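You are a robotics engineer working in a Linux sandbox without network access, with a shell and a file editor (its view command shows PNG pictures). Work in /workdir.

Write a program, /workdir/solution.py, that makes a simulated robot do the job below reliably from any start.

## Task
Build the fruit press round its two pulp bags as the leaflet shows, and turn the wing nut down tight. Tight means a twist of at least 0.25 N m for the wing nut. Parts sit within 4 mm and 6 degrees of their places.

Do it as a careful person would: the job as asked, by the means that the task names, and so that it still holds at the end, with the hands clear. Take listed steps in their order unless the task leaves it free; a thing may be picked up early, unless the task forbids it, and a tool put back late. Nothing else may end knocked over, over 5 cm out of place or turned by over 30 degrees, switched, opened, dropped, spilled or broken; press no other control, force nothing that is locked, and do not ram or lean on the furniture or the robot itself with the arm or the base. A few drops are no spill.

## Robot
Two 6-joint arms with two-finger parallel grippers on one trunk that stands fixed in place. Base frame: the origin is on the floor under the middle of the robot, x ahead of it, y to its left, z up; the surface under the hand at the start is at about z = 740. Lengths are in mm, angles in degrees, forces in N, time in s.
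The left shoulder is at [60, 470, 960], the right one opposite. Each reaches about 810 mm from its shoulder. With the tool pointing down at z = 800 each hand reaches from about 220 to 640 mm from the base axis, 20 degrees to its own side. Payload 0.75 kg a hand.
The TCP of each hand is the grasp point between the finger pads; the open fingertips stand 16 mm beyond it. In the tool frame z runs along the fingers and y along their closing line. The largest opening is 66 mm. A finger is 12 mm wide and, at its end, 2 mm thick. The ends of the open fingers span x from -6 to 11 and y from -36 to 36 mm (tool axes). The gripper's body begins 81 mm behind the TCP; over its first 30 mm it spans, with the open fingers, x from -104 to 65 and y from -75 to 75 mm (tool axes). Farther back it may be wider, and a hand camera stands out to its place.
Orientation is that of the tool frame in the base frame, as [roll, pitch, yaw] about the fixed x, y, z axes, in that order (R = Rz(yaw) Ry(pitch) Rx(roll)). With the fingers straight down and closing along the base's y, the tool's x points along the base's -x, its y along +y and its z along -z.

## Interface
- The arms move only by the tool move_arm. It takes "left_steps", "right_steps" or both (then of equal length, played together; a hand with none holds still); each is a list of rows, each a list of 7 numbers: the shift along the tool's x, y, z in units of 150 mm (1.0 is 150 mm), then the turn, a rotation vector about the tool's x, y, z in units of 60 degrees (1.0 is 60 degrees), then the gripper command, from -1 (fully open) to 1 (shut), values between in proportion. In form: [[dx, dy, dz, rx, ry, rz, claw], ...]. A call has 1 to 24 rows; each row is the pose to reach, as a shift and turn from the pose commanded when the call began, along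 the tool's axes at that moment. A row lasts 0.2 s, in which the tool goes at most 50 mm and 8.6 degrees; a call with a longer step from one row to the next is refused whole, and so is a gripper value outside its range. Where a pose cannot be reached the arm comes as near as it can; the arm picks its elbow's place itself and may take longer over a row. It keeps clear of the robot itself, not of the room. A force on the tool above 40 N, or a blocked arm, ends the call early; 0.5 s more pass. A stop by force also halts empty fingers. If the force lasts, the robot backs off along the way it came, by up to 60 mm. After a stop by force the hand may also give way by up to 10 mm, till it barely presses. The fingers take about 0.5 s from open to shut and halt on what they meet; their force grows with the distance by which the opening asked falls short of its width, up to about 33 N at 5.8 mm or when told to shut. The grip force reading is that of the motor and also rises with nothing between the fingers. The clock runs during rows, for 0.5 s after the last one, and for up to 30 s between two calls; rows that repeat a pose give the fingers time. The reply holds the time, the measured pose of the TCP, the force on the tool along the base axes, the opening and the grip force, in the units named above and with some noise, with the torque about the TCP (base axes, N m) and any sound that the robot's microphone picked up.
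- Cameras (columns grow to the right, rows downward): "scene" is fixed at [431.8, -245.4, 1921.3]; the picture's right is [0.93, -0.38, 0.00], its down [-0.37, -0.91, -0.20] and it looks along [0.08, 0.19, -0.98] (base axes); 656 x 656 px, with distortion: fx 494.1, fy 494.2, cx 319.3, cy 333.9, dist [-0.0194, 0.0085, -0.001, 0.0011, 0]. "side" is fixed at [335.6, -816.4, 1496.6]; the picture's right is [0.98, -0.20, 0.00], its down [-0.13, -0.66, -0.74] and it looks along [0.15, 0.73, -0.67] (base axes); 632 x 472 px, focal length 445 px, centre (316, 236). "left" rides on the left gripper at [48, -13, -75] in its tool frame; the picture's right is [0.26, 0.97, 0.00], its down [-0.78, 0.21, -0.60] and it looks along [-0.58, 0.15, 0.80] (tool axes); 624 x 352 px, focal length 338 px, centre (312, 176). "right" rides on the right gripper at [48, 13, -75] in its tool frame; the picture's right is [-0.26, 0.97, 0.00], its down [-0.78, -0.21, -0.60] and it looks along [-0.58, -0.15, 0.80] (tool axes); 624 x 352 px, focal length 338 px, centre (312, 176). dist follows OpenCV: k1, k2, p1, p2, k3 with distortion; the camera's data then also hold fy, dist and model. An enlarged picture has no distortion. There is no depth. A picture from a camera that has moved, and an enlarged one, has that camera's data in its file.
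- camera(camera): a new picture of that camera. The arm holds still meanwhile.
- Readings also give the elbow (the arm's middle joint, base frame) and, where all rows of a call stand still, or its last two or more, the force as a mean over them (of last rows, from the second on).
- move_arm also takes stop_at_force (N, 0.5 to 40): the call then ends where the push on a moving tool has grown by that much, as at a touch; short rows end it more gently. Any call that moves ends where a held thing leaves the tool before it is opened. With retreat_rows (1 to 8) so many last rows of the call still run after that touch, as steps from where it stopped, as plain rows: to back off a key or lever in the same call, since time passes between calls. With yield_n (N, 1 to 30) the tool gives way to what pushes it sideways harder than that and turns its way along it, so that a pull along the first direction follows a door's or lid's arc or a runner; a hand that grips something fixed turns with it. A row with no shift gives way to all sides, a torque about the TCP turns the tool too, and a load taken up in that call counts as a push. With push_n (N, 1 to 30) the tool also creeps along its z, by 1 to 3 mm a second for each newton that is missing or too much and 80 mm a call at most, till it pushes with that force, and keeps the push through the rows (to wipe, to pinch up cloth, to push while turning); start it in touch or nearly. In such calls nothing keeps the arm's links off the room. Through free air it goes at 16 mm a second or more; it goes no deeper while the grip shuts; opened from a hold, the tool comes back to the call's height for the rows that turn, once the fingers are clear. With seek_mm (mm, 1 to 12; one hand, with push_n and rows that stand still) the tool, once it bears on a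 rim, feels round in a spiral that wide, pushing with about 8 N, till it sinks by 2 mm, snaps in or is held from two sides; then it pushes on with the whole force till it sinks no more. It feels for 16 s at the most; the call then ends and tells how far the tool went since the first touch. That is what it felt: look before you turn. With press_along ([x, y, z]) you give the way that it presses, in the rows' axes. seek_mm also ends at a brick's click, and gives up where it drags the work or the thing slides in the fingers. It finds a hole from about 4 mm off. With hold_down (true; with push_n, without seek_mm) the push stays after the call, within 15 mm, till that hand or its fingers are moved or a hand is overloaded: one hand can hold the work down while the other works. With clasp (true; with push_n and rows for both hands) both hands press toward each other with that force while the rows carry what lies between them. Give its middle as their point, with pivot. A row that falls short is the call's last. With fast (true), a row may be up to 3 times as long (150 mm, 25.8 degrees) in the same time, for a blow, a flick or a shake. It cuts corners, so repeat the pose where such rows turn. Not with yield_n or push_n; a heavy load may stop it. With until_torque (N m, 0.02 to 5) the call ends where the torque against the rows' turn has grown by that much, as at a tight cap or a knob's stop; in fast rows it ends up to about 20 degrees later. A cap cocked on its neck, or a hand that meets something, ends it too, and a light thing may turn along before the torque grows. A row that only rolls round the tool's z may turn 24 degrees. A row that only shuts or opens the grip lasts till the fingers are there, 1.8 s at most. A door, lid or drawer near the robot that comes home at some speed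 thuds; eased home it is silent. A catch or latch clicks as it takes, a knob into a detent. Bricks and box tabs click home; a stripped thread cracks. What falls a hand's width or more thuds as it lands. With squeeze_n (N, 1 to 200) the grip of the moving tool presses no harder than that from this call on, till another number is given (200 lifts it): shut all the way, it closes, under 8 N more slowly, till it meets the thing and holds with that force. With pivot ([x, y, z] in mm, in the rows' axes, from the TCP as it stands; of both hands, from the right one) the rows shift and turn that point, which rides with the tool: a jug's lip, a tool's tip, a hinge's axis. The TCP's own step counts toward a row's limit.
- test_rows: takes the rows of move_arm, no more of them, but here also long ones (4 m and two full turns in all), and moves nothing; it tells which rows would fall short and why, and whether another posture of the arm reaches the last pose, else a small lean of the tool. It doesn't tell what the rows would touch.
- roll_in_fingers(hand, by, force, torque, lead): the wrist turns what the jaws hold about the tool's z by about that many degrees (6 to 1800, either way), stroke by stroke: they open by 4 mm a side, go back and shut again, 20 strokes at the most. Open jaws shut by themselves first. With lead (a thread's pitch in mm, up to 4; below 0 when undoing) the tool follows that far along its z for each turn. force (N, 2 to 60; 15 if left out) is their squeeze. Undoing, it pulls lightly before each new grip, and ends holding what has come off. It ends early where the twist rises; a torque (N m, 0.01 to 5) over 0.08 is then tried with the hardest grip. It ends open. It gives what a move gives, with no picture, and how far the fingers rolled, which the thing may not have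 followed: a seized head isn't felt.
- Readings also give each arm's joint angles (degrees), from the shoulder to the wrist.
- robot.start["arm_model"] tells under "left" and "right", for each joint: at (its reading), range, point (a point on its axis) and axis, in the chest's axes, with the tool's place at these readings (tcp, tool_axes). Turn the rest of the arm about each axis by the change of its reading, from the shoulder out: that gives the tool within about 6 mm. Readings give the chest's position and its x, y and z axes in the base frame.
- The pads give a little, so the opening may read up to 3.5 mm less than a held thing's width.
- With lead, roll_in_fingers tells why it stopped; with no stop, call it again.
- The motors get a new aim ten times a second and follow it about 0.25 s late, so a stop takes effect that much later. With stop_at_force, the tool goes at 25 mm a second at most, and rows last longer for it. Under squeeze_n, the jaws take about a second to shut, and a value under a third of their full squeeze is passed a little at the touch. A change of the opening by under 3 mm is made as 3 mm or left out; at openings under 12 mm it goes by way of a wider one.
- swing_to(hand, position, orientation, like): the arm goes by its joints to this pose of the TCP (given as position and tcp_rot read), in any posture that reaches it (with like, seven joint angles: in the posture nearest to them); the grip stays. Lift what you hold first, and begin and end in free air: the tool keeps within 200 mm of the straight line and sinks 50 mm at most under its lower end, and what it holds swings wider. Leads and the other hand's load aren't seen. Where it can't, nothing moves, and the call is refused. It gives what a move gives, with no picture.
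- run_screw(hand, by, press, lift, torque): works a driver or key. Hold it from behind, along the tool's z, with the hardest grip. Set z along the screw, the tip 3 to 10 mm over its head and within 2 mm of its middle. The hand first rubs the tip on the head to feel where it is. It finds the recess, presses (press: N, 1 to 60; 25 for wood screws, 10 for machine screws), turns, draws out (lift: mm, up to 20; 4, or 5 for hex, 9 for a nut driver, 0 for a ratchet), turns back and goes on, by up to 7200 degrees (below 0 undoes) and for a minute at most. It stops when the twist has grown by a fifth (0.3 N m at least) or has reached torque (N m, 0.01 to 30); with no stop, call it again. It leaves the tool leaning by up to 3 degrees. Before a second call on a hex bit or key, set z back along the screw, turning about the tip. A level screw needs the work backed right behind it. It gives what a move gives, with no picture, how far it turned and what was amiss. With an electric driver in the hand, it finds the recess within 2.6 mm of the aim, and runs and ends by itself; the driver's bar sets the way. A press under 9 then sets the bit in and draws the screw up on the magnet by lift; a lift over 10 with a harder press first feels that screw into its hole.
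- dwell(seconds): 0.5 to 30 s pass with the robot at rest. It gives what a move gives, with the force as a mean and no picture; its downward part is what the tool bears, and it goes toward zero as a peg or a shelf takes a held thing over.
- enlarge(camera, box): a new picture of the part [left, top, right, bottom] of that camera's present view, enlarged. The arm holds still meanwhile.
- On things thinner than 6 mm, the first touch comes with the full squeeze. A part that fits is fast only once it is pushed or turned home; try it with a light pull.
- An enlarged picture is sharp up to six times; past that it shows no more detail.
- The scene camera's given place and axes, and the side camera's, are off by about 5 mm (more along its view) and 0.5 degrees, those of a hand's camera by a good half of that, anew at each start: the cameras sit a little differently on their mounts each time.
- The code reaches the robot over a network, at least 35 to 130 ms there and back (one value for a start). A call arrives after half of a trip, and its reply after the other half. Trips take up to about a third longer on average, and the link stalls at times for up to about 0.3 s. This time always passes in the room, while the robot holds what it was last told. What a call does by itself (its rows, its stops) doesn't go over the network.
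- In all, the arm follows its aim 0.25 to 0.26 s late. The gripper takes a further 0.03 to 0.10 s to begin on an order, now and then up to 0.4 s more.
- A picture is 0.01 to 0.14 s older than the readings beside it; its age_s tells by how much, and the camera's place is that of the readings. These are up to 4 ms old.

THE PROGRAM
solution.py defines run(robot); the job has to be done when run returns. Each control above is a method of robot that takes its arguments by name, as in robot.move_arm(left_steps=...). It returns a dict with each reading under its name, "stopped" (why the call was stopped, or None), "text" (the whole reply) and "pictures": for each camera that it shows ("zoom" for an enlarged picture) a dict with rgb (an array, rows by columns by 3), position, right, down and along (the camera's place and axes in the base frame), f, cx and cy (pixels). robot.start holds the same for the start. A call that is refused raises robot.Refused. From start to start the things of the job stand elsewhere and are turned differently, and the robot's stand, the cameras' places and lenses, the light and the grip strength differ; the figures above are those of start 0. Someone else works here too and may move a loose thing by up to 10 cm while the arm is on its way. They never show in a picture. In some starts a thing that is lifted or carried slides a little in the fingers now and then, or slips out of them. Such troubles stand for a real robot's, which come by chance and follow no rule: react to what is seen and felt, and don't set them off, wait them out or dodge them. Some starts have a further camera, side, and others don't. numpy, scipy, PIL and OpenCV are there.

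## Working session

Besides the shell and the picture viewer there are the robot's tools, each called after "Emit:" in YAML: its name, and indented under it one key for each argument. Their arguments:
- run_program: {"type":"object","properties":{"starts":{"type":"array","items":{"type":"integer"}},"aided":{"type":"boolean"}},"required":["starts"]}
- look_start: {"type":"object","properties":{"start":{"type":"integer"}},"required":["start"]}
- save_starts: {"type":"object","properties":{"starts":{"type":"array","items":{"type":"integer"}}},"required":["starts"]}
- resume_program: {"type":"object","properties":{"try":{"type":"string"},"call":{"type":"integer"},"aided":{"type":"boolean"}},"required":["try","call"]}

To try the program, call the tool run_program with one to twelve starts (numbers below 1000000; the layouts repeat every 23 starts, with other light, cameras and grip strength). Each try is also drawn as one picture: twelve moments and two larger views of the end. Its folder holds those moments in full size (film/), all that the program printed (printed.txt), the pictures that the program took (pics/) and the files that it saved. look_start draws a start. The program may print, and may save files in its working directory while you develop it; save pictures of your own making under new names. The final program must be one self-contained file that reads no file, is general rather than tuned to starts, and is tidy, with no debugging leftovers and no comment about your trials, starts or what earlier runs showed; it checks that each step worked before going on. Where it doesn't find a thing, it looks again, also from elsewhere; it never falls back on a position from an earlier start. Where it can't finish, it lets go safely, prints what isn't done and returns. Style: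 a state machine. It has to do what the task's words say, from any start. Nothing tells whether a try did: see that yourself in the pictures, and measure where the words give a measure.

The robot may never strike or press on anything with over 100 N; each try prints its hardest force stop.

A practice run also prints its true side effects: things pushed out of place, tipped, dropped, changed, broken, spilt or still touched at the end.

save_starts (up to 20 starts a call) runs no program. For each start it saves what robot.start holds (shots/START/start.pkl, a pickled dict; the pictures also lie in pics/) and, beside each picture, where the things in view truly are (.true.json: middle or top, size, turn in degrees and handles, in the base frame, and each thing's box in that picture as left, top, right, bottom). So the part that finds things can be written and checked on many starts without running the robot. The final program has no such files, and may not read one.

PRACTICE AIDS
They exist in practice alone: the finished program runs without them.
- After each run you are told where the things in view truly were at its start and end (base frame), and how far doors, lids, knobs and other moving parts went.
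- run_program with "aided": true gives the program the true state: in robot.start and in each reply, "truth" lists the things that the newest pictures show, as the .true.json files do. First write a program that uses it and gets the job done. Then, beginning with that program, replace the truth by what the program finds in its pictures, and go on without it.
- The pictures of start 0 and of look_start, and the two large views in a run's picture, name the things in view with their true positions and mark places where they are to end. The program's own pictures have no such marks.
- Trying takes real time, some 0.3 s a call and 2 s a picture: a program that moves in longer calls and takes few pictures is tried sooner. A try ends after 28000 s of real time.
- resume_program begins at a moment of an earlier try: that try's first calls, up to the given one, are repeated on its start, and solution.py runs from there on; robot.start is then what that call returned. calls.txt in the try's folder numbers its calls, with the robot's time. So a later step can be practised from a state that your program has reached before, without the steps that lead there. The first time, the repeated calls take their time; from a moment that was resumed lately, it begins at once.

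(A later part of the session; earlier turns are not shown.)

```bash
cd /workdir; cat src/80_machine.py; cat devlog.py; cat tmp/m_exp.py; cat tools_sub.py; cat build.sh
```

```text
# ---------------------------------------------------------------- the state machine

class State(enum.Enum):
    (START, SURVEY, CHOOSE, PICK, CARRY, HAND_OVER, PUT, LAY_DOWN, CHECK, CRANK, TIGHTEN, RECOVER, FINISH, END) = range(14)


class Builder:
    """Works through the leaflet. Each state is a method that returns the next state."""
    PATIENCE = 8

    def __init__(self, robot):
        self.cell, self.jobs, self.tight = Cell(robot), list(LEAFLET), False
        self.plan = self.values = self.placed = None
        self.surveys = self.passes = self.troubles = self.mishaps = 0
        self.failures = []

    @property
    def job(self):
        return self.jobs[0].at(self.cell.press)

    @property
    def holder(self):
        return next((arm for arm in self.cell.arms if arm.load), None)

    def run(self, state=State.START):
        while state is not State.END:
            try:
                state = getattr(self, state.name.lower())()
            except Trouble as trouble:
                print(f"{state.name}: {trouble}")
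                self.troubles += 1
                state = State.END if state is State.FINISH else State.RECOVER if self.troubles < self.PATIENCE else State.FINISH

    def start(self):
        self.cell.find_press()
        return State.SURVEY

    def survey(self):
        self.surveys += 1
        self.cell.survey(30 * heading(137 * self.surveys) * (self.surveys > 1))
        return State.CHOOSE

    def rate_grasps(self):
        self.values = {arm: self.job.values(arm, self.cell.obstacles()) for arm in self.cell.arms}

    def choose(self):
        cell, job = self.cell, self.job
        parts = [part for part in cell.loose if part.kind is job.kind]
        if not parts:
            raise Trouble(f"no {job.kind.name} is in view")
        self.rate_grasps()
        for styles in (SQUARE, ASKEW):
            self.plan = plan_picking(cell.arms, parts, job, self.values, cell.obstacles, styles, self.failures)
            if self.plan:
                return State.PICK
        raise Trouble(f"no {job.kind.name} can be taken")

    def pick(self):
        self.passes = self.mishaps = 0
        self.failures.append(self.plan.tool)
        pick(self.cell, self.plan)
        self.failures.pop()
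        return State.CARRY

    def carry(self):
        arm, other, obstacles = self.holder, self.cell.other(self.holder), self.cell.obstacles()
        if self.mishaps >= 3:
            return State.LAY_DOWN
        self.plan = plan_putting(arm, arm.load, arm.width, self.job, obstacles)
        poor = not self.passes and self.plan and self.plan.score < self.values[other].max() - PASSING - 2
        if poor or (not self.plan and self.passes < 3):
            passing = plan_passing(arm, arm.load, arm.width, other, self.values[other], obstacles)
            if passing:
                self.plan = passing
                return State.HAND_OVER
        return State.PUT if self.plan else State.LAY_DOWN

    def hand_over(self):
        hand_over(self.cell, self.holder, *self.plan)
        self.passes += 1
        return State.CARRY

    def put(self):
        self.placed = put(self.cell, self.holder, self.job, self.plan)
        return State.CHECK

    def lay_down(self):
        self.troubles += 1
        lay_down(self.cell, self.holder)
        return State.CHOOSE if self.troubles < self.PATIENCE else State.FINISH

    def check(self):
        part = self.placed
        seen = inspect(self.cell, part)
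        if seen.quality < CLEAR_FIT:
            raise Trouble(f"the {part.kind.name} does not show in its place")
        error = twist(inv(part.pose) @ seen.pose)
        if np.linalg.norm(error[:3]) > 4 or np.linalg.norm(error[3:5 if part.kind in (SLEEVE, HOOP, NUT) else 6]) > 6:
            self.cell.loose.append(seen)
            self.troubles += 1
            print(f"the {part.kind.name} does not sit right")
            return State.CHOOSE if self.troubles < self.PATIENCE else State.FINISH
        self.cell.built.append(seen)
        self.jobs.pop(0)
        self.troubles = 0
        return State.CHOOSE if self.jobs else State.CRANK

    def crank(self):
        return State.TIGHTEN

    def tighten(self):
        return State.FINISH

    def recover(self):
        cell = self.cell
        self.mishaps += 1
        for arm in sorted(cell.arms, key=lambda arm: arm.load is not None):
            other = cell.other(arm)
            near = other.solids() + (other.held.solids if other.load else Solids())
            if arm.room(arm.q, cell.obstacles() + GROUND + near) < 15:
                if not arm.load:
                    arm.set_jaws(max(arm.opening, min(arm.width + 2 * STAND_OFF, FULL_OPENING)))
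                back_off(cell, arm, [Z] if arm.load else backward(arm.tool), near)
        if self.holder:
            check_hold(self.holder)
            return State.CARRY
        return State.START if cell.scene is None else State.SURVEY if self.jobs else State.CRANK

    def finish(self):
        if self.holder:
            lay_down(self.cell, self.holder)
        for arm in self.cell.arms:
            self.cell.park(arm)
        print("not done: " + ", ".join(job.kind.name for job in self.jobs) if self.jobs else "the press is built")
        return State.END


def run(robot):
    Builder(robot).run()


# ======================================================================== development only
import pickle, time, os, traceback, sys
np.set_printoptions(precision=1, suppress=True, linewidth=250)
class D: cap=1e9; log=None; pics=0; time=0; calls=0; servo=[]; n=0; fits=[]; robot=None; states={}; real={}
def LOG(*a):
    if D.log is None: D.log=open('log.txt','w',buffering=1)
    print(f'{D.time:.0f}s c{D.calls} u{time.process_time():.0f}',*a,file=D.log)
class Spy:
    def __init__(s,r): s.r=r; s.start=r.start; s.Refused=r.Refused
    def __getattr__(s,name):
        f=getattr(s.r,name)
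        def g(**k):
            if D.time>D.cap: raise Enough()
            t0=time.time(); r=f(**k); D.calls+=1; D.real[name]=D.real.get(name,0)+time.time()-t0; D.time=r.get('time',D.time); D.reply=r
            if name in('camera','enlarge'):
                D.pics+=1
                for p in r['pictures'].values(): p['index']=D.pics
            elif r.get('stopped'): LOG('STOPPED',name,r['stopped'],[r.get(h+'_moment') for h in HANDS])
            return r
        return g
def wrap(owner,name,after=None,before=None):
    f=owner[name] if isinstance(owner,dict) else getattr(owner,name)
    def g(*a,**k):
        b=before(*a,**k) if before else None
        r=f(*a,**k)
        if after: after(r,b,*a,**k)
        return r
    if isinstance(owner,dict): owner[name]=g
    else: setattr(owner,name,g)
_of=View.of.__func__
def _of2(cls,picture,*a,**k):
    v=_of(cls,picture,*a,**k); v.index=picture.get('index'); return v
View.of=classmethod(_of2)
def tile(view,part,guess,cover,size=300):
    d=np.linalg.norm(part.middle-view.eye); radius=np.linalg.norm(part.kind.corners,axis=1).max()+18
    k=max(size/(2*radius*view.focal/d),size/view.size[0]); c=np.clip(view.project(part.middle),np.minimum(size/2/k,view.size/2),np.maximum(view.size-size/2/k,view.size/2))
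    M=np.array([[k,0,size/2-k*c[0]],[0,k,size/2-k*c[1]]])
    im=cv2.warpAffine((255*(np.clip(view.image[...,::-1]-12,0,255)/255)**.75).astype(np.uint8),M,(size,size))
    e=part.kind.edges.at(part.pose); L=D.cell.built[0].edges
    for e,col,cv in ((e,(0,255,0),cover+part.kind.core.at(part.pose)),(L,(255,128,0),cover.grown(-1)+part.solids)):
        e=e[view.shown(e,cv)]
        for a,b in zip(view.project(e.points-.4*e.halves),view.project(e.points+.4*e.halves)):
            cv2.line(im,tuple(((M@[*a,1])*16).astype(int).tolist()),tuple(((M@[*b,1])*16).astype(int).tolist()),col,1,cv2.LINE_AA,4)
    cv2.putText(im,f'{D.n}/{getattr(view,"index","")} q{part.quality:.2f}',(3,14),0,.45,(255,255,255),1)
    return im
def _measured(r,b,cell,part,views,frame,sigmas,wide,cover):
    D.cell=cell; D.n+=1; who=sys._getframe(2).f_code.co_name
    LOG(f'  fit{D.n} {who} {part.kind.name} q{r.quality:.2f} views',[getattr(v,'index',None) for v in views],'d',twist(inv(frame)@r.pose@inv(part.pose)@frame),'at',r.middle)
    os.makedirs('fits',exist_ok=True)
    if views: cv2.imwrite(f'fits/{D.n:03d}.jpg',np.hstack([tile(v,r,part,cover) for v in views]),[1,88])
    D.fits.append(dict(n=D.n,who=who,kind=part.kind.name,guess=part.pose,pose=r.pose,q=r.quality,frame=frame,sigmas=sigmas,wide=wide,cover=(cover.planes.astype(np.float32),cover.corners.astype(np.float32)) if who!='take' else None,built=[(p.kind.name,p.pose) for p in cell.built],
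        views=[dict(index=getattr(v,'index',None),T=v.T,doubt=v.doubt,q=getattr(v,'q',None),opening=getattr(v,'opening',None),cover=(v.cover.planes.astype(np.float32),v.cover.corners.astype(np.float32))) for v in views],arms=[(a.q,a.opening,a.tool) for a in cell.arms]))
wrap(Cell,'measure',_measured)
_refine=locate_camera
def _located(r,T0,view,*a):
    LOG(f'    cam {getattr(view,"index","top")}',*((f'q{r.quality:.2f} n{r.count}',r.d[:3],r.d[3:].round(2).tolist()) if r else ['none']))
wrap(globals(),'locate_camera',_located)
def _zoomed(r,T0,cell,*a):
    if np.abs(T0-cell.press).max()>1e-6: LOG('    PRESS MOVED to',twist(cell.press)[[0,1,5]])
wrap(Cell,'press_zoom',_zoomed,lambda cell,*a:cell.press.copy())
_solve=Fit.solve
def _solve2(f,*a,**k):
    r=_solve(f,*a,**k)
    if f.edges is BASE.edges: LOG(f'    pan q{f.quality:.2f} n{f.count}',f.d[[0,1,5]])
    return r
Fit.solve=_solve2
def _glided(r,q0,arm,*tools,**k):
    want=arm.joints(tools[-1],arm.q); aim=joints_near(arm.hand,arm.q,arm.aim)
    D.servo.append(dict(hand=arm.hand,q0=q0,want=want,aim=aim,q=arm.q,weight=arm.slack.weight,kind=arm.load and arm.load.kind.name,free=k.get('free',True),legs=len(tools),time=D.time,state=arm.slack.state.copy(),force=arm.force,op='glide'))
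    foot=PAD if not arm.load else apply(arm.load.pose,arm.load.kind.corners)[np.argsort(apply(arm.held.pose,arm.load.kind.corners)[:,2])[:len(arm.load.kind.corners)//2]].mean(0)
    LOG(f'  glide {arm.hand[0]}{"" if k.get("free",True) else "*"} {np.linalg.norm(arm.tool[:3,3]-arm.calibration.tool(q0)[:3,3]):.0f}mm miss',arm.miss(tools[-1],foot),'F',arm.force.round(),*(['M',arm.moment.round(2).tolist()] if 'until_torque' in k else []),f'open {arm.opening}')
wrap(Arm,'glide',_glided,lambda arm,*a,**k:arm.q.copy())
def _swung(r,q0,arm,*stops):
    q=stops[-1]
    D.servo.append(dict(hand=arm.hand,q0=q0,want=q,aim=joints_near(arm.hand,arm.q,arm.aim),q=arm.q,weight=arm.slack.weight,kind=arm.load and arm.load.kind.name,free=True,time=D.time,op='swing'))
    LOG(f'  swing {arm.hand[0]}',q.round().astype(int),len(stops),'err',arm.q-q)
wrap(Arm,'swing',_swung,lambda arm,*a:arm.q.copy())
wrap(Arm,'set_jaws',lambda r,b,arm,o,*a,**k:LOG(f'  jaws {arm.hand[0]} {o:.0f} -> {arm.opening} force',D.reply.get(arm.hand+'_finger_force')))
def _surveyed(r,b,cell,*a):
    LOG('survey',' '.join(f'{p.kind.name[:3]}{p.middle.round().astype(int).tolist()}q{p.quality*100:.0f}'.replace(', ',',') for p in cell.loose))
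    for a in cell.arms: LOG('cal',a.hand,a.calibration.values[6:12],a.calibration.values[16:])
wrap(Cell,'survey',_surveyed)
def _finder(r,b,f,top,views,parts):
    D.finder=f
wrap(Finder,'__init__',_finder)
def _top(r,b,cell,*a):
    f=D.finder; im=(255*(np.clip(f.top.image[...,::-1]-12,0,255)/255)**.8).astype(np.uint8)
    for p in f.parts:
        e=p.kind.edges.at(p.pose); e=e[f.top.shown(e,p.kind.core.at(p.pose))]
        cv2.polylines(im,f.top.project(e.points[:,None]+e.halves[:,None]*[[.5],[-.5]]).round().astype(np.int32),False,(0,255,0),1)
    cv2.imwrite(f'survey{D.pics}.jpg',cv2.rotate(im,cv2.ROTATE_90_COUNTERCLOCKWISE))
    pickle.dump(dict(scene=cell.scene,pics=D.pics,built=[(p.kind.name,p.pose) for p in cell.built],loose=[(p.kind.name,p.pose,p.quality) for p in cell.loose],views=[dict(index=v.index,T=v.T,doubt=v.doubt,cover=(v.cover.planes,v.cover.corners)) for v in f.views[1:]]),open(f'survey{D.pics}.pkl','wb')); D.finder=None
wrap(Cell,'survey',_top)
wrap(globals(),'look_at_nut',lambda r,b,cell,t:LOG(f'NUT asked {t:.0f} went {r:.0f} z {cell.built[-1].middle[2]:.2f} yaw {azimuth(cell.built[-1].pose[:,0]):.0f} gap {thread_left(cell):.2f}'))
wrap(globals(),'plan_twisting',lambda r,b,*a:LOG('TWIST',r[0].hand,'dir',r[1][:3,2],'x',r[1][:3,0],'q',r[2].q[0].round(),'angle',r[3]))
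wrap(globals(),'plan_cranking',lambda r,b,*a:LOG('CRANK',r[0].hand,r[1],r[2].round()))
class Enough(BaseException): pass
def describe(p):
    if isinstance(p,tuple): return 'pass '+describe(p[1])
    if isinstance(p,Taking): return f'take {p.part.kind.name}{p.part.middle.round()} {p.arm.hand} w{p.width:.0f} pad{apply(p.grasp,PAD[None])[0].round()} dir{p.tool[:3,2].round(2).tolist()} q{p.q.round()} way{p.way.shifts[1].round()} score {p.score:.1f} skew {np.linalg.norm(twist(inv(p.grasp)@p.approach)[3:]):.0f}'
    if isinstance(p,Putting): return f'put {p.goal[:3,3].round()} drop {p.drop} q{p.way_in.q[0].round()} in{p.way_in.shifts.round().tolist()} back{p.way_back.shifts[1].round()} score {p.score:.1f}'
    return str(p)
def snapshot(b):
    c=b.cell; P=lambda ps:[(p.kind.name,p.pose,p.quality) for p in ps]
    return dict(calls=D.calls,left=len(b.jobs),loose=P(c.loose),built=P(c.built),scene=c.scene,close_up=c.close_up,whole={k:(v[:,:,:0] if k=='rgb' else v) for k,v in c.robot.start['pictures']['scene'].items()},
        arms=[dict(aim=a.aim,q=a.q,claw=a.claw,opening=a.opening,width=a.width,cal=dict(a.calibration.__dict__),slack={k:np.copy(v) for k,v in a.slack.__dict__.items() if k!='hand'},load=a.load and P([a.load])[0]) for a in c.arms])
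for _s in State:
    if _s is not State.END:
        def _before(b,_s=_s):
            D.cell=b.cell; LOG(_s.name,b.jobs and b.job.kind.name,describe(b.plan) if _s.name in('PICK','HAND_OVER','PUT') else '')
            if b.cell.scene is not None: D.states[D.calls,_s.name]=snapshot(b)
        wrap(Builder,_s.name.lower(),None,_before)
_print=print
def print(*a,**k):
    _print(*a,**k)
    if 'file' not in k: LOG('PRINT',*a)
def main(builder): builder.run()
def resume_from(robot): return None
def run(robot):
    try:
        spy=Spy(robot); src=resume_from(robot)
        if src:
            folder,call=src[:2]; folder='/workdir/runs/'+folder; D.time=robot.start.get('time',0)
            spy.start=pickle.load(open(folder+'/start.pkl' if os.path.exists(folder+'/start.pkl') else '/workdir/shots/%s/start.pkl'%folder.split('start')[1],'rb'))
        pickle.dump({k:v for k,v in spy.start.items() if k!='truth'},open('start.pkl','wb'))
        b=Builder(spy)
        if src:
            S=pickle.load(open(folder+'/states.pkl','rb')); key=[k for k in S if k[0]==call][-1]; restore(b,S[key]); b.jobs=b.jobs[len(b.jobs)-S[key]['left']:]; D.calls=call; D.state=State[key[1]]; b.jobs and b.rate_grasps()
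        main(b)
    except Enough: _print('cut off'); LOG('cut off')
    except Exception: LOG(traceback.format_exc()); _print(traceback.format_exc()[-600:])
    finally:
        pickle.dump(dict(servo=D.servo,fits=D.fits),open('data.pkl','wb')); pickle.dump(D.states,open('states.pkl','wb'))
        _print(f'time {D.time:.0f} calls {D.calls} pics {D.pics} cpu {time.process_time():.0f}'); LOG({k:round(v) for k,v in D.real.items()})
KIND={k.name:k for k in KINDS+(BASE,)}
def restore(b,s):
    c=b.cell; P=lambda ps:[Part(KIND[n],np.array(T),q) for n,T,q in ps]
    c.loose,c.built,c.scene=P(s['loose']),P(s['built']),s['scene']; c.close_up=s['close_up']; c.stands=RACK_SOLID+TRUNK.at(s['arms'][0]['cal']['base'])
    for a,t in zip(c.arms,s['arms']):
        a.aim,a.q,a.claw,a.opening,a.width=t['aim'],t['q'],t['claw'],t['opening'],t['width']; a.calibration.__dict__.update(t['cal']); a.slack.__dict__.update(t['slack']); a.slack.weight=float(a.slack.weight)
        a.load=t['load'] and P([t['load']])[0]
def main(b):
    s=which(b.cell.robot); LOG('start',s); L=LEAFLET; D.cap=640
    def crank():
        bare=len(b.cell.built)<4
        if s not in (20,2): crank_nut(b.cell,-1e3 if bare else 1.6,8 if bare else 24)
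        return State.TIGHTEN
    def tighten():
        ends=0
        for i in range(8 if s!=20 else 40):
            went,stopped=twist_nut(b.cell,100,0.5); LOG('twisted',went,stopped)
            ends+=stopped and went<10
            if ends==2: break
        return State.FINISH
    b.crank,b.tighten=crank,tighten
    b.jobs={23:L[:14],26:L[:14],13:L[-1:],2:L[:1]+L[-1:],6:L[12:],11:L[12:],20:L[12:],1:L[12:],10:L[12:],16:L[12:],19:L[12:],36:L[1:14]}[s]
    if s in (1,10,16,19):
        ch=b.choose
        def choose():
            keep=b.cell.loose; lying=[p for p in keep if p.kind is BAG and abs(p.pose[2,2])<.7]
            if lying and b.troubles<4:
                for p in keep:
                    if p.kind is BAG and p not in lying: p.quality=-3
            else:
                for p in keep: p.quality=max(p.quality,.5)
            return ch()
        b.choose=choose
    b.PATIENCE=5; b.run()
def sub(p,a,b,n=1):
    p=p if '/' in p or p.endswith('.py') else __import__('glob').glob(f'/workdir/src/{p}*.py')[0]
    s=open(p).read(); assert s.count(a)>=1,(p,a); open(p,'w').write(s.replace(a,b) if n==0 else s.replace(a,b,n))
def swap(p,start,end,new):
    """replace from the text start up to (not including) the text end"""
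    p=p if '/' in p or p.endswith('.py') else __import__('glob').glob(f'/workdir/src/{p}*.py')[0]
    s=open(p).read(); i=s.index(start); j=s.index(end,i+1) if end else len(s); open(p,'w').write(s[:i]+new+s[j:])
#!/bin/bash
# usage: build.sh [extra dev files]; lib.py = the sources alone, solution.py = sources + extras
cd /workdir; cat src/*.py > lib.py; cat lib.py "$@" > solution.py
```

```bash
cd /workdir; cat src/50_planner.py src/52_nudging.py
```

```text
# ---------------------------------------------------------------- planning moves

STAND_OFF, LET_GO = 5.0, 2.5
# What it costs to pass a part to the other hand or to lay it down, and the least merit of a firm grasp.
PASSING, LAYING, FIRM = 5.0, 11.0, -4.9
LIFT = np.array([0, -1.0, 0, 0, 0, 0])


def comfort(q):
    """Zero for an easy posture, less near a straight elbow or wrist or a joint's end, -inf for none."""
    elbow, wrist = q[..., 2], np.abs(q[..., 4])
    spare = np.minimum(q - LOWEST, HIGHEST - q).min(-1)
    strain = np.maximum(45 - elbow, 0) / 7 + np.maximum(30 - wrist, 0) / 5 + np.maximum(15 - spare, 0) / 5
    return np.where((spare > 5) & (wrist > 12), -strain, -np.inf)


def postures(arm, tools):
    """The joint angles along short tool paths (path, stop) in both wrist postures, and each path's comfort."""
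    q = arm.calibration.joints(tools)
    return q, np.where((np.abs(np.diff(q, axis=1)) > 50).any((1, 3)), -np.inf, comfort(q).min(1))


def hand_room(tools, openings, obstacles, most=5.0):
    """How far a gripper is from the obstacles; its fingertips may brush the ground."""
    points = hand_points(tools, openings)
    ground = GROUND.gap(points, HAND_BALLS[:, 3], most).min(-1)
    return np.minimum(obstacles.gap(points, HAND_BALLS[:, 3], most).min(-1), 4 + 2 * ground)


def appraise(arm, tools, openings, obstacles):
    """A score for each short tool path (path, stop), with the joint angles at its first stop."""
    q, ease = postures(arm, tools)
    ease = ease - 0.002 * np.abs(np.nan_to_num(q[:, 0] - arm.q)).max(-1)
    openings, room = np.broadcast_to(openings, tools.shape[:2]), np.where(np.isfinite(ease).any(1), 5.0, 0.0)
    for stop in range(tools.shape[1]):
        live = room > 0
        room[live] = np.minimum(room[live], hand_room(tools[live, stop], openings[live, stop], obstacles))
    return np.where(room > 0, ease.max(1) + room, -np.inf), q[np.arange(len(q)), 0, ease.argmax(1)]


def ranked(scores, most):
    """The indices of the best finite scores."""
    order = np.argsort(-scores)[:most]
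    return order[np.isfinite(scores[order])]


class Way:
    """A way out of a tight spot: two shifts from it, and the joint angles at the spot and after each shift."""

    def __init__(self, shifts, q, score):
        self.shifts, self.q, self.score = shifts, q, score

    def outward(self, tool):
        return shift(self.shifts) @ tool


def way_out(arm, tool, q, opening, obstacles, liked, load=None, fit=lambda shifts: True):
    """The roomiest Way from a tool pose whose shifts are fit, in one of the liked directions if they are free;
    None if there is none."""
    posture, obstacles = int(q[4] < 0), obstacles + GROUND
    points, radii = hand_points(tool, opening), HAND_BALLS[:, 3]
    if load:
        points = np.vstack([points, apply(tool @ load.pose, load.kind.dots)])
        radii = np.append(radii, np.zeros(len(load.kind.dots)))
    sunk = np.minimum(obstacles.gap(points, radii, 0), 0)
    first_choice = [[35 * way, 70 * way] for way in unit(liked)]
    others = [[50 * way, 115 * way] for way in unit([*liked, *(AROUND[::2] + 3 * Z)])]
    others += [[35 * way, 70 * way] for way in unit([*(AROUND + 0.3 * Z), *(AROUND + 1.3 * Z)])]
    others += [[far * way + 2 * Z, (far + 10) * way + 56 * Z] for far in (28, 65) for way in AROUND]
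    for shifts in (np.array(first_choice), np.array(others)):
        first, last = shifts[:, :1], shifts[:, 1:]
        stops = np.hstack([first * [[0.15], [0.4], [0.7], [1]], first + (last - first) * [[0.3], [0.65], [1]]])
        angles, ease = postures(arm, shift(np.hstack([0 * first, stops])) @ tool)
        live = np.nonzero(np.isfinite(ease[:, posture]))[0]
        for stop in (1, 3):
            live = live[(obstacles.gap(points + stops[live, stop, None], radii, 0) - sunk).min(-1) > -1]
        gaps = (obstacles.gap(points + stops[live][:, :, None], radii, 25) - sunk).min(-1)
        wanted = 1 + 0.3 * np.linalg.norm(stops[live], axis=2)
        scores = 4 * (np.minimum(gaps / wanted, 1).mean(1) - 1) + 0.3 * ease[live, posture] - 0.2 * live / len(shifts)
        for i in ranked(np.where((gaps.min(1) > -1) & (gaps[:, -1] > 12), scores, -np.inf), 10):
            if fit(shifts[live[i]]):
                return Way(shifts[live[i]], angles[live[i], [0, 4, 7], posture], scores[i])
    return None


def passable(arm, corners, obstacles):
    """Whether the arm stays clear between postures; near the ends it may be as close as it is there."""
    q = np.vstack([np.linspace(a, b, int(np.abs(b - a).max() / 3) + 2) for a, b in zip(corners, corners[1:])])
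    room = arm.room(q, obstacles)
    gone = np.append(0, np.cumsum(np.abs(np.diff(q, axis=0)) @ [8, 8, 6, 2, 3, 1]))
    needed = [end - 2 + 0.08 * np.maximum(far - 150, 0) for end, far in ((room[0], gone), (room[-1], gone[-1] - gone))]
    return (room >= np.minimum(26, np.minimum(*needed))).all() and ((q > LOWEST) & (q < HIGHEST)).all()


def clearings(arm, q, obstacles):
    """Postures near q, with more room, that the arm reaches without coming closer to anything."""
    steps = np.random.default_rng(0).normal(size=(90, 6)) * [7, 6, 9, 9, 9, 9] + 9 * LIFT
    room = arm.room(q + steps[:, None] * np.linspace(0, 1, 6)[:, None], obstacles, 60)
    return q + steps[ranked(np.where(room.min(1) > np.minimum(room[:, 0] - 2, 26), room.mean(1), -np.inf), 4)]


def route(arm, goal, obstacles):
    """Postures through which the arm can swing to the readings goal; None if none are found."""
    start, middle, random = arm.q, (arm.q + goal) / 2, np.random.default_rng(0)

    def detours():
        yield []
        yield from ([q + up * LIFT] for up in (8, 16, 28) for q in (start, goal, middle))
        yield from ([start + a * LIFT, goal + b * LIFT] for a, b in ((8, 8), (16, 16), (6, 20), (20, 6), (28, 28)))
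        ends = list(itertools.product(clearings(arm, start, obstacles), clearings(arm, goal, obstacles)))
        yield from ends
        for scatter in (0, 1, 1, 1):
            yield from ([a, middle + 25 * LIFT + scatter * random.normal(size=6) * [18, 12, 18, 25, 25, 25], b] for a, b in ends)

    return next(([*vias, goal] for vias in detours() if passable(arm, [start, *vias, goal], obstacles)), None)


def viewpoint(arm, eyes, target, worth, obstacles, upright=0.0):
    """The readings for the best place of the arm's camera to look at a target. worth rates the eyes;
    upright is the merit of a picture in which tall things show between the fingers."""
    along = unit(target - eyes)
    right = unit(np.cross(along, Z + 0.01 * X))
    cameras = pose(np.stack([right, np.cross(along, right), along], -1), eyes)
    rolls = np.arange(0, 360, 20)
    q = arm.calibration.joints(cameras[:, None] @ turn(Z, rolls) @ inv(arm.calibration.mount))
    scores = comfort(q) - 0.01 * np.abs(np.nan_to_num(q - arm.q)).max(-1) - 2 * (q[..., 2] < 36)
    scores += upright * np.abs(heading(rolls)[:, :1])
    for eye, usable in enumerate(np.isfinite(scores).any((1, 2))):
        scores[eye] += worth(eyes[eye]) if usable else 0
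    best = q.reshape(-1, 6)[ranked(scores.ravel(), 400)]
    for some in np.array_split(best, 10):
        for q in some[arm.room(some, obstacles + GROUND) > 24]:
            return q
    return None


# ---------------------------------------------------------------- planning grasps

class Grasps:
    """The tool's poses in a part's frame that take hold of it: poses[twin, grasp], with widths and merits."""

    def __init__(self, kind):
        def frame(axis, middle):
            across = unit(np.cross(axis, np.roll(axis, 1)))
            return pose(np.column_stack([across, axis, np.cross(across, axis)]), middle)

        rows = [(frame(axis, middle) @ turn(Y, lean) @ turn(Z, flip) @ shift(-PAD - shallow * Z), width, merit - shallow / 2)
                for axis, middle, width, merit in kind.pinches
                for lean in range(0, 360, kind.lean) for flip in (0, 180) for shallow in (0, 3)]
        poses, widths, merits = map(np.array, zip(*rows))
        key = np.einsum("tgij,ij->tg", kind.twins[:, None] @ poses, np.sqrt(np.arange(2, 18)).reshape(4, 4)).min(0)
        keep = np.isin(np.arange(len(key)), np.unique(key.round(4), return_index=True)[1])
        keep &= kind.solids.gap(hand_points(poses, widths + 2 * STAND_OFF), HAND_BALLS[:, 3], 1).min(1) > 0
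        keep &= kind.solids.distance(hand_points(poses, widths), 1).min(1) > -1.5
        self.poses, self.widths, self.merits = kind.twins[:, None] @ poses[keep], widths[keep], merits[keep]

    @staticmethod
    @functools.cache
    def of(kind):
        return Grasps(kind)


class Job:
    """A place for a part: any of some goals. entry: how high above it the part is still free. drops: the
    heights above it at which the part may be let go, with their merits. play: how far off it may be aimed."""

    def __init__(self, kind, goals, entry, drops, play):
        self.kind, self.goals, self.entry, self.drops, self.play = kind, goals.reshape(-1, 4, 4), entry, drops, play

    def at(self, T):
        return Job(self.kind, T @ self.goals, self.entry, self.drops, self.play)

    @property
    def poised(self):
        return self.entry + 4

    def appraise(self, arm, tools, widths, drop, obstacles):
        """Scores and joint angles for the tool poses that hold the part at a goal, letting go at the height drop."""
        heights = [drop, self.poised, (drop + self.poised) / 2][:2 + (self.poised - drop > 40)]
        openings = np.reshape(widths, (-1, 1)) + 2 * LET_GO * (np.arange(len(heights)) == 0)
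        return appraise(arm, shift(np.outer(heights, Z)) @ tools[:, None], openings, obstacles)

    def values(self, arm, obstacles):
        """How good each of the kind's grasps is for this job."""
        grasps = Grasps.of(self.kind)
        tools = (self.goals[:, None, None] @ grasps.poses).reshape(-1, 4, 4)
        widths, values = np.resize(grasps.widths, len(tools)), np.full(len(tools), -np.inf)
        for drop, merit in self.drops:
            left = (values < merit + 3) & (np.resize(grasps.merits, len(tools)) > FIRM)
            values[left] = np.maximum(values[left], self.appraise(arm, tools[left], widths[left], drop, obstacles)[0] + merit)
        return values.reshape(-1, len(grasps.widths)).max(0) + grasps.merits


class Taking:
    """How an arm takes a part: the tool in the part's frame as it comes (approach) and once the jaws have
    squared the part (grasp), the opening before and the width after, and the way in. taker is the arm
    that is to take the part anew before it goes into the press, if any."""

    def __init__(self, arm, part, approach, grasp, opening, width, q, score, taker=None):
        self.arm, self.part, self.approach, self.grasp = arm, part, approach, grasp
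        self.opening, self.width, self.q, self.score, self.taker = opening, width, q, score, taker
        self.way = None

    @property
    def tool(self):
        return self.part.pose @ self.approach

    def find_way(self, obstacles):
        """Plans a way in on which the hand's camera has the part in view."""
        def in_view(shifts):
            return min(self.arm.sight(tool, self.opening, self.part, obstacles) for tool in shift(shifts) @ self.tool) >= 10

        self.way = way_out(self.arm, self.tool, self.q, self.opening, obstacles + self.part.solids, backward(self.tool),
                           fit=in_view)
        return self.way is not None


class Putting:
    """How an arm sets a part down: the goal, the height of letting go, and the ways in and out."""

    def __init__(self, goal, drop, way_in, way_back, score):
        self.goal, self.drop, self.way_in, self.way_back, self.score = goal, drop, way_in, way_back, score


def backward(tool):
    """The directions in which open fingers best come and go; the first keeps the work in the camera's view."""
    return [0.35 * tool[:3, 0] - tool[:3, 2], -tool[:3, 2], Z]


def plan_putting(arm, load, width, job, obstacles):
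    """The best Putting for a load as it is held; None if there is none."""
    goals, options = (job.goals[:, None] @ load.kind.twins).reshape(-1, 4, 4), []
    for drop, merit in job.drops:
        scores, q = job.appraise(arm, goals @ inv(load.pose), width, drop, obstacles)
        options += [(scores[i] + merit, goals[i], drop, q[i]) for i in ranked(scores, 3)]
    for score, goal, drop, q in sorted(options, key=lambda option: -option[0])[:5]:
        low, high = shift([drop * Z, job.poised * Z]) @ goal @ inv(load.pose)
        way_in = way_out(arm, high, q, width, obstacles, [Z], load)
        way_back = way_in and way_out(arm, low, q, width + 2 * LET_GO, obstacles + load.kind.solids.at(goal), backward(low))
        if way_back:
            return Putting(goal, drop, way_in, way_back, score + way_in.score)
    return None


def laying(arm, kind, obstacles):
    """A Job that lays a part on any free spot of the mat."""
    spots = np.array(list(itertools.product(range(-170, 70, 45), SIDE[arm.hand] * np.arange(150, 400, 45), [0])))
    goals = (shift(spots)[:, None] @ turn(Z, np.arange(0, 360, 30)) @ kind.rests[0]).reshape(-1, 4, 4)
    points = apply(goals, kind.outline)
    room = np.where(GROUND.distance(points * [1, 1, 0] + (MAT - 1) * Z, 1).max(1) < 0, obstacles.distance(points).min(1), 0)
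    return Job(kind, goals[np.argsort(-room)[:max(12, min(120, (room > 25).sum()))]], 8, [(0, 0), (4, -2)], 3.0)


def plan_passing(giver, load, width, taker, values, obstacles):
    """Where a giver holds its load for the taker (readings), and the taker's Taking; None if there is no way."""
    grasps = Grasps.of(load.kind)
    twin, index = np.nonzero(np.broadcast_to(values > values.max() - 6, grasps.poses.shape[:2]))
    tools, openings = load.pose @ grasps.poses[twin, index], grasps.widths[index] + 2 * STAND_OFF
    hand, room = finger_solids(width + 2 * STAND_OFF) + HAND_SOLID, np.full(len(tools), 8.0)
    for back, away in ((0, 0), (25, 0), (0, 25), (60, 0), (0, 60)):
        live = room > 2
        points = hand_points(shift(away * Z) @ tools[live] @ shift(-back * Z), openings[live])
        room[live] = np.minimum(room[live], hand.gap(points, HAND_BALLS[:, 3], 8).min(1))
    worth = np.where(room > 2, values[index] + 0.6 * room - 2 * tools[:, 2, 2], -np.inf)

    spots = apply(giver.calibration.base, np.array(list(itertools.product((330, 380), (-70, 0, 70), (920, 1000)))))
    turns = (turn(Z, -SIDE[giver.hand] * np.arange(-20, 141, 20))[:, None, None]
             @ turn(Y, np.arange(60, 181, 20))[:, None] @ turn(Z, np.arange(0, 360, 30))).reshape(-1, 4, 4)
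    holds = shift(np.resize(spots, (len(turns) + 1, 3))[np.random.default_rng(0).permutation(len(turns))]) @ turns
    holds = holds @ shift(-load.middle)
    q_giver, ease = postures(giver, holds[:, None] @ shift([0 * Z, -60 * Z]))
    ease = ease - 0.006 * np.abs(np.nan_to_num(q_giver[:, 0] - giver.q)).max(-1)
    good = ranked(ease.max(1), len(holds))
    good = good[(hand_room(holds[good], width, obstacles, 25) > 24)
                & (obstacles.distance(apply(holds[good] @ load.pose, load.kind.outline), 30).min(1) > 25)]
    holds, q_giver, ease = holds[good], q_giver[good, 0, ease[good].argmax(1)], ease[good].max(1)

    for i in ranked(worth, 40)[::4]:
        scores, q_taker = appraise(taker, holds[:, None] @ tools[i] @ shift([0 * Z, -60 * Z]), openings[i], obstacles.grown(15))
        scores = scores + ease - 0.002 * holds[:, 2, 3]
        for k in ranked(scores, 3):
            grasp = grasps.poses[twin[i], index[i]]
            taking = Taking(taker, Part(load.kind, holds[k] @ load.pose), grasp, grasp, openings[i],
                            grasps.widths[index[i]], q_taker[k], values[index[i]])
            if taking.find_way(obstacles + giver.solids(q_giver[k], width)):
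                return q_giver[k], taking
    return None


def pinned(part, obstacles):
    """Whether something lies on a part or stands over it."""
    points = apply(part.pose, part.kind.dots)
    sunk = np.minimum(obstacles.distance(points, 0), 0)
    return (obstacles.distance(points + 9 * Z, 0) - sunk).min() < -2


def pick_options(arm, part, obstacles, yaw, lean, stand_off):
    """For each grasp of a part, the best way to come at it: score, tool pose, twin, opening and joint angles.

    The hand comes turned about the vertical by yaw, and leaning toward its shoulder by lean.
    """
    grasps, skew = Grasps.of(part.kind), np.hypot(yaw, lean)
    tools = part.pose @ grasps.poses
    if skew:
        outward = part.middle - arm.shoulder
        pinches = tools @ shift(PAD)
        pinches[..., :3, :3] = rot(lean * unit(np.cross(outward, Z))) @ rot(yaw * Z) @ pinches[..., :3, :3]
        tools, obstacles = pinches @ shift(-PAD), obstacles + part.solids
    openings = np.minimum(grasps.widths + 2 * stand_off + 0.5 * skew, FULL_OPENING)
    scores, q = appraise(arm, tools.reshape(-1, 1, 4, 4) @ shift([0 * Z, -25 * Z]),
                         np.tile(openings, len(tools))[:, None], obstacles)
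    best = scores.reshape(tools.shape[:2]).argmax(0), np.arange(len(openings))
    return (scores.reshape(tools.shape[:2])[best] - 0.12 * abs(yaw) - 0.2 * abs(lean), tools[best], grasps.poses[best],
            openings, q.reshape(tools.shape[:2] + (6,))[best])


SQUARE = [(0, 0, STAND_OFF)]
ASKEW = [(0, 0, 3)] + [(yaw, lean, 3) for yaw in (0, -13, 13, -26, 26) for lean in (0, 12, 24, -12, -24) if yaw or lean]


def likeness(tools, others):
    """How many of the other tool poses are much like each of the tools."""
    return sum((np.linalg.norm(tools[:, :3, 3] - T[:3, 3], axis=1) < 20) & (np.abs(tools[:, :3, 1] @ T[:3, 1]) > 0.9)
               & (tools[:, :3, 2] @ T[:3, 2] > 0.95) for T in others)


def plan_picking(arms, parts, job, values, surroundings, styles, failures):
    """The best Taking of one of the parts that lets the job be done, if need be by way of the other hand
    or by laying the part down more handily.

    values[arm] rates the grasps for the job; surroundings(part) gives the obstacles without that part;
    failures are tool poses that did not work. Parts beside the press go first, while they can be got at.
    """
    grasps, options = Grasps.of(job.kind), []
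    firm, best = np.where(grasps.merits > FIRM, 0, -np.inf), max(value.max() for value in values.values())
    for part, (arm, other), style in itertools.product(parts, (arms, arms[::-1]), styles):
        if np.linalg.norm(part.middle - arm.shoulder) > 830:
            continue
        obstacles = surroundings(part)
        scores, tools, squared, openings, q = pick_options(arm, part, obstacles, *style)
        beside = np.hypot(*part.middle[:2]) < 200 and part.middle[0] > -60
        scores = scores + 12 * min(part.quality, 0.62) - 10 * pinned(part, obstacles) - 7 * likeness(tools, failures) + 6 * beside
        for taker, total in ((None, scores + values[arm]),
                             (other, scores + grasps.merits + firm + values[other].max() - PASSING),
                             (arm, scores + grasps.merits + best - LAYING)):
            options += [Taking(arm, part, inv(part.pose) @ tools[i], squared[i], openings[i], grasps.widths[i], q[i],
                               total[i], taker) for i in ranked(total, 18)[::3]]
    for taking in sorted(options, key=lambda taking: -taking.score)[:40]:
        arm, taker, obstacles = taking.arm, taking.taker, surroundings(taking.part)
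        load = Part(job.kind, inv(taking.grasp))
        if (taking.find_way(obstacles)
                and way_out(arm, taking.tool, taking.q, taking.width, obstacles, [Z], Part(job.kind, inv(taking.approach)))
                and (plan_passing(arm, load, taking.width, taker, values[taker], obstacles) if taker not in (None, arm)
                     else plan_putting(arm, load, taking.width, laying(arm, job.kind, obstacles) if taker else job, obstacles))):
            return taking
    return None


# ---------------------------------------------------------------- planning to slide a part within reach

FINGERTIP = np.array([5.5, 0, 16])


def handholds(part, count=12):
    """Spots, with their normals, where a fingertip can drag a light part by its top or push a part by its side."""
    spots, normals = apply(part.pose, part.kind.points), part.kind.normals @ part.pose[:3, :3].T
    around = 7 * unit(np.cross(normals[:, None], np.vstack([np.eye(3), -np.eye(3)])))
    height = GROUND.distance(spots)
    good = (((normals[:, 2] > 0.65) & (part.kind.weight < 0.06))
            | ((np.abs(normals[:, 2]) < 0.3) & (height > 11) & (height < 28)))
    good &= part.solids.distance((spots - 3 * normals)[:, None] + around, 1).max(1) < 0
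    spots, normals, chosen = spots[good], normals[good], [0][:good.sum()]
    while len(chosen) < min(count, len(spots)):
        chosen.append(np.linalg.norm(spots[:, None] - spots[chosen], axis=2).min(1).argmax())
    return zip(spots[chosen], normals[chosen])


def slides(part, spot, strokes, steps=8):
    """A part's poses (stroke, step) while a fingertip that sticks to a spot on it makes straight strokes."""
    gyration = 0.72 * ((part.points - part.middle)[:, :2] ** 2).sum(1).max()
    poses = [part.pose + np.zeros((len(strokes), 1, 1))]
    for step in range(steps):
        contact = spot + strokes * step / steps
        lever = (contact - poses[-1][:, :3, 3]) * [1, 1, 0]
        spin = np.cross(lever, strokes / steps)[:, 2] / (gyration + (lever ** 2).sum(1))
        poses.append(shift(contact + strokes / steps) @ turn(Z, np.degrees(spin)) @ shift(-contact) @ poses[-1])
    return np.stack(poses[1:], 1)


class Nudge(Taking):
    """How the shut fingers slide a part: they come to it like in a Taking, bear on it, and make a stroke."""

    def __init__(self, arm, part, tool, q, score, bearing, stroke, outcome):
        super().__init__(arm, part, inv(part.pose) @ tool, None, 0.0, 0.0, q, score)
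        self.bearing, self.stroke, self.outcome = bearing, stroke, outcome


def nudge_options(arm, part, obstacles):
    """The Nudges by which an arm can slide a part without running it or the hand into anything."""
    outward, barrier = azimuth(part.middle - arm.shoulder), obstacles + GROUND
    aims = (turn(Z, outward + np.arange(-100, 101, 20))[:, None, None] @ turn(Y, np.arange(120, 181, 12))[:, None]
            @ turn(Z, np.array([0, 180, 90, -90]))).reshape(-1, 4, 4)
    sunk = np.minimum(barrier.distance(apply(part.pose, part.kind.dots), 0), 0)
    for spot, normal in handholds(part):
        on_top = normal[2] > 0.5
        ways = AROUND if on_top else heading(azimuth(-normal) + np.array([0, 20, -20]))
        ways = ways[~on_top | (ways @ (spot - part.middle) > -20)]
        strokes = np.vstack([length * ways for length in (30, 55, 85, 120)])
        poses = slides(part, spot, strokes)
        free = (barrier.distance(apply(poses, part.kind.dots), 0) - sunk).min((1, 2)) > -1.5
        free &= (poses[:, -1, 0, 3] > -200) & (np.abs(poses[:, -1, 1, 3]) < 520)
        tools = shift(spot + 7 * normal) @ aims @ shift(-FINGERTIP)
        scores = appraise(arm, tools[:, None], 0.0, obstacles + part.solids)[0] + np.abs(aims[:, 2, 0]) - 2 * aims[:, :3, 2] @ normal
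        tools = tools[ranked(scores, 24)[::2]]
        for stroke, outcome in zip(strokes[free], poses[free, -1]):
            scores, q = appraise(arm, shift(np.outer((0, 0.3, 0.65, 1), stroke)) @ tools[:, None], 0.0, obstacles)
            for i in ranked(scores - 0.1 * np.arange(len(tools)), 1):
                yield Nudge(arm, part, tools[i], q[i], scores[i] - np.linalg.norm(stroke) / 40,
                            -24 * Z if on_top else -7 * unit(normal * [1, 1, 0]), stroke, outcome)


def plan_nudging(arms, parts, job, values, surroundings, failures):
    """The Nudge after which one of the parts is best to be taken, or else lies most freely; None if there is none."""
    nudges = [nudge for part in parts for arm in arms if np.linalg.norm(part.middle - arm.shoulder) < 830
              for nudge in nudge_options(arm, part, surroundings(part))]
    distinct = {}
    for nudge in sorted(nudges, key=lambda nudge: nudge.score - 7 * likeness(nudge.tool[None], failures)):
        distinct[tuple((twist(nudge.outcome @ inv(nudge.part.pose) @ shift(nudge.part.middle)) / 14).round())] = nudge
    for nudge in distinct.values():
        moved, obstacles = Part(job.kind, nudge.outcome), surroundings(nudge.part)
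        scores = pick_options(nudge.arm, moved, obstacles, *SQUARE[0])[0] + Grasps.of(job.kind).merits
        room = obstacles.distance(moved.points, 40).mean()
        nudge.score += (np.sort(scores)[-40:].clip(-12).mean() + room / 4 - 10 * pinned(moved, obstacles)
                        - np.linalg.norm(moved.middle - nudge.arm.shoulder) / 100 - 7 * likeness(nudge.tool[None], failures))
    ranking = sorted(distinct.values(), key=lambda nudge: -nudge.score)[:25]
    possible = [nudge for nudge in ranking if nudge.find_way(surroundings(nudge.part))]
    return next((nudge for nudge in possible[:10]
                 if plan_picking(arms, [Part(job.kind, nudge.outcome)], job, values,
                                 lambda _: surroundings(nudge.part), SQUARE, [])), next(iter(possible), None))
```

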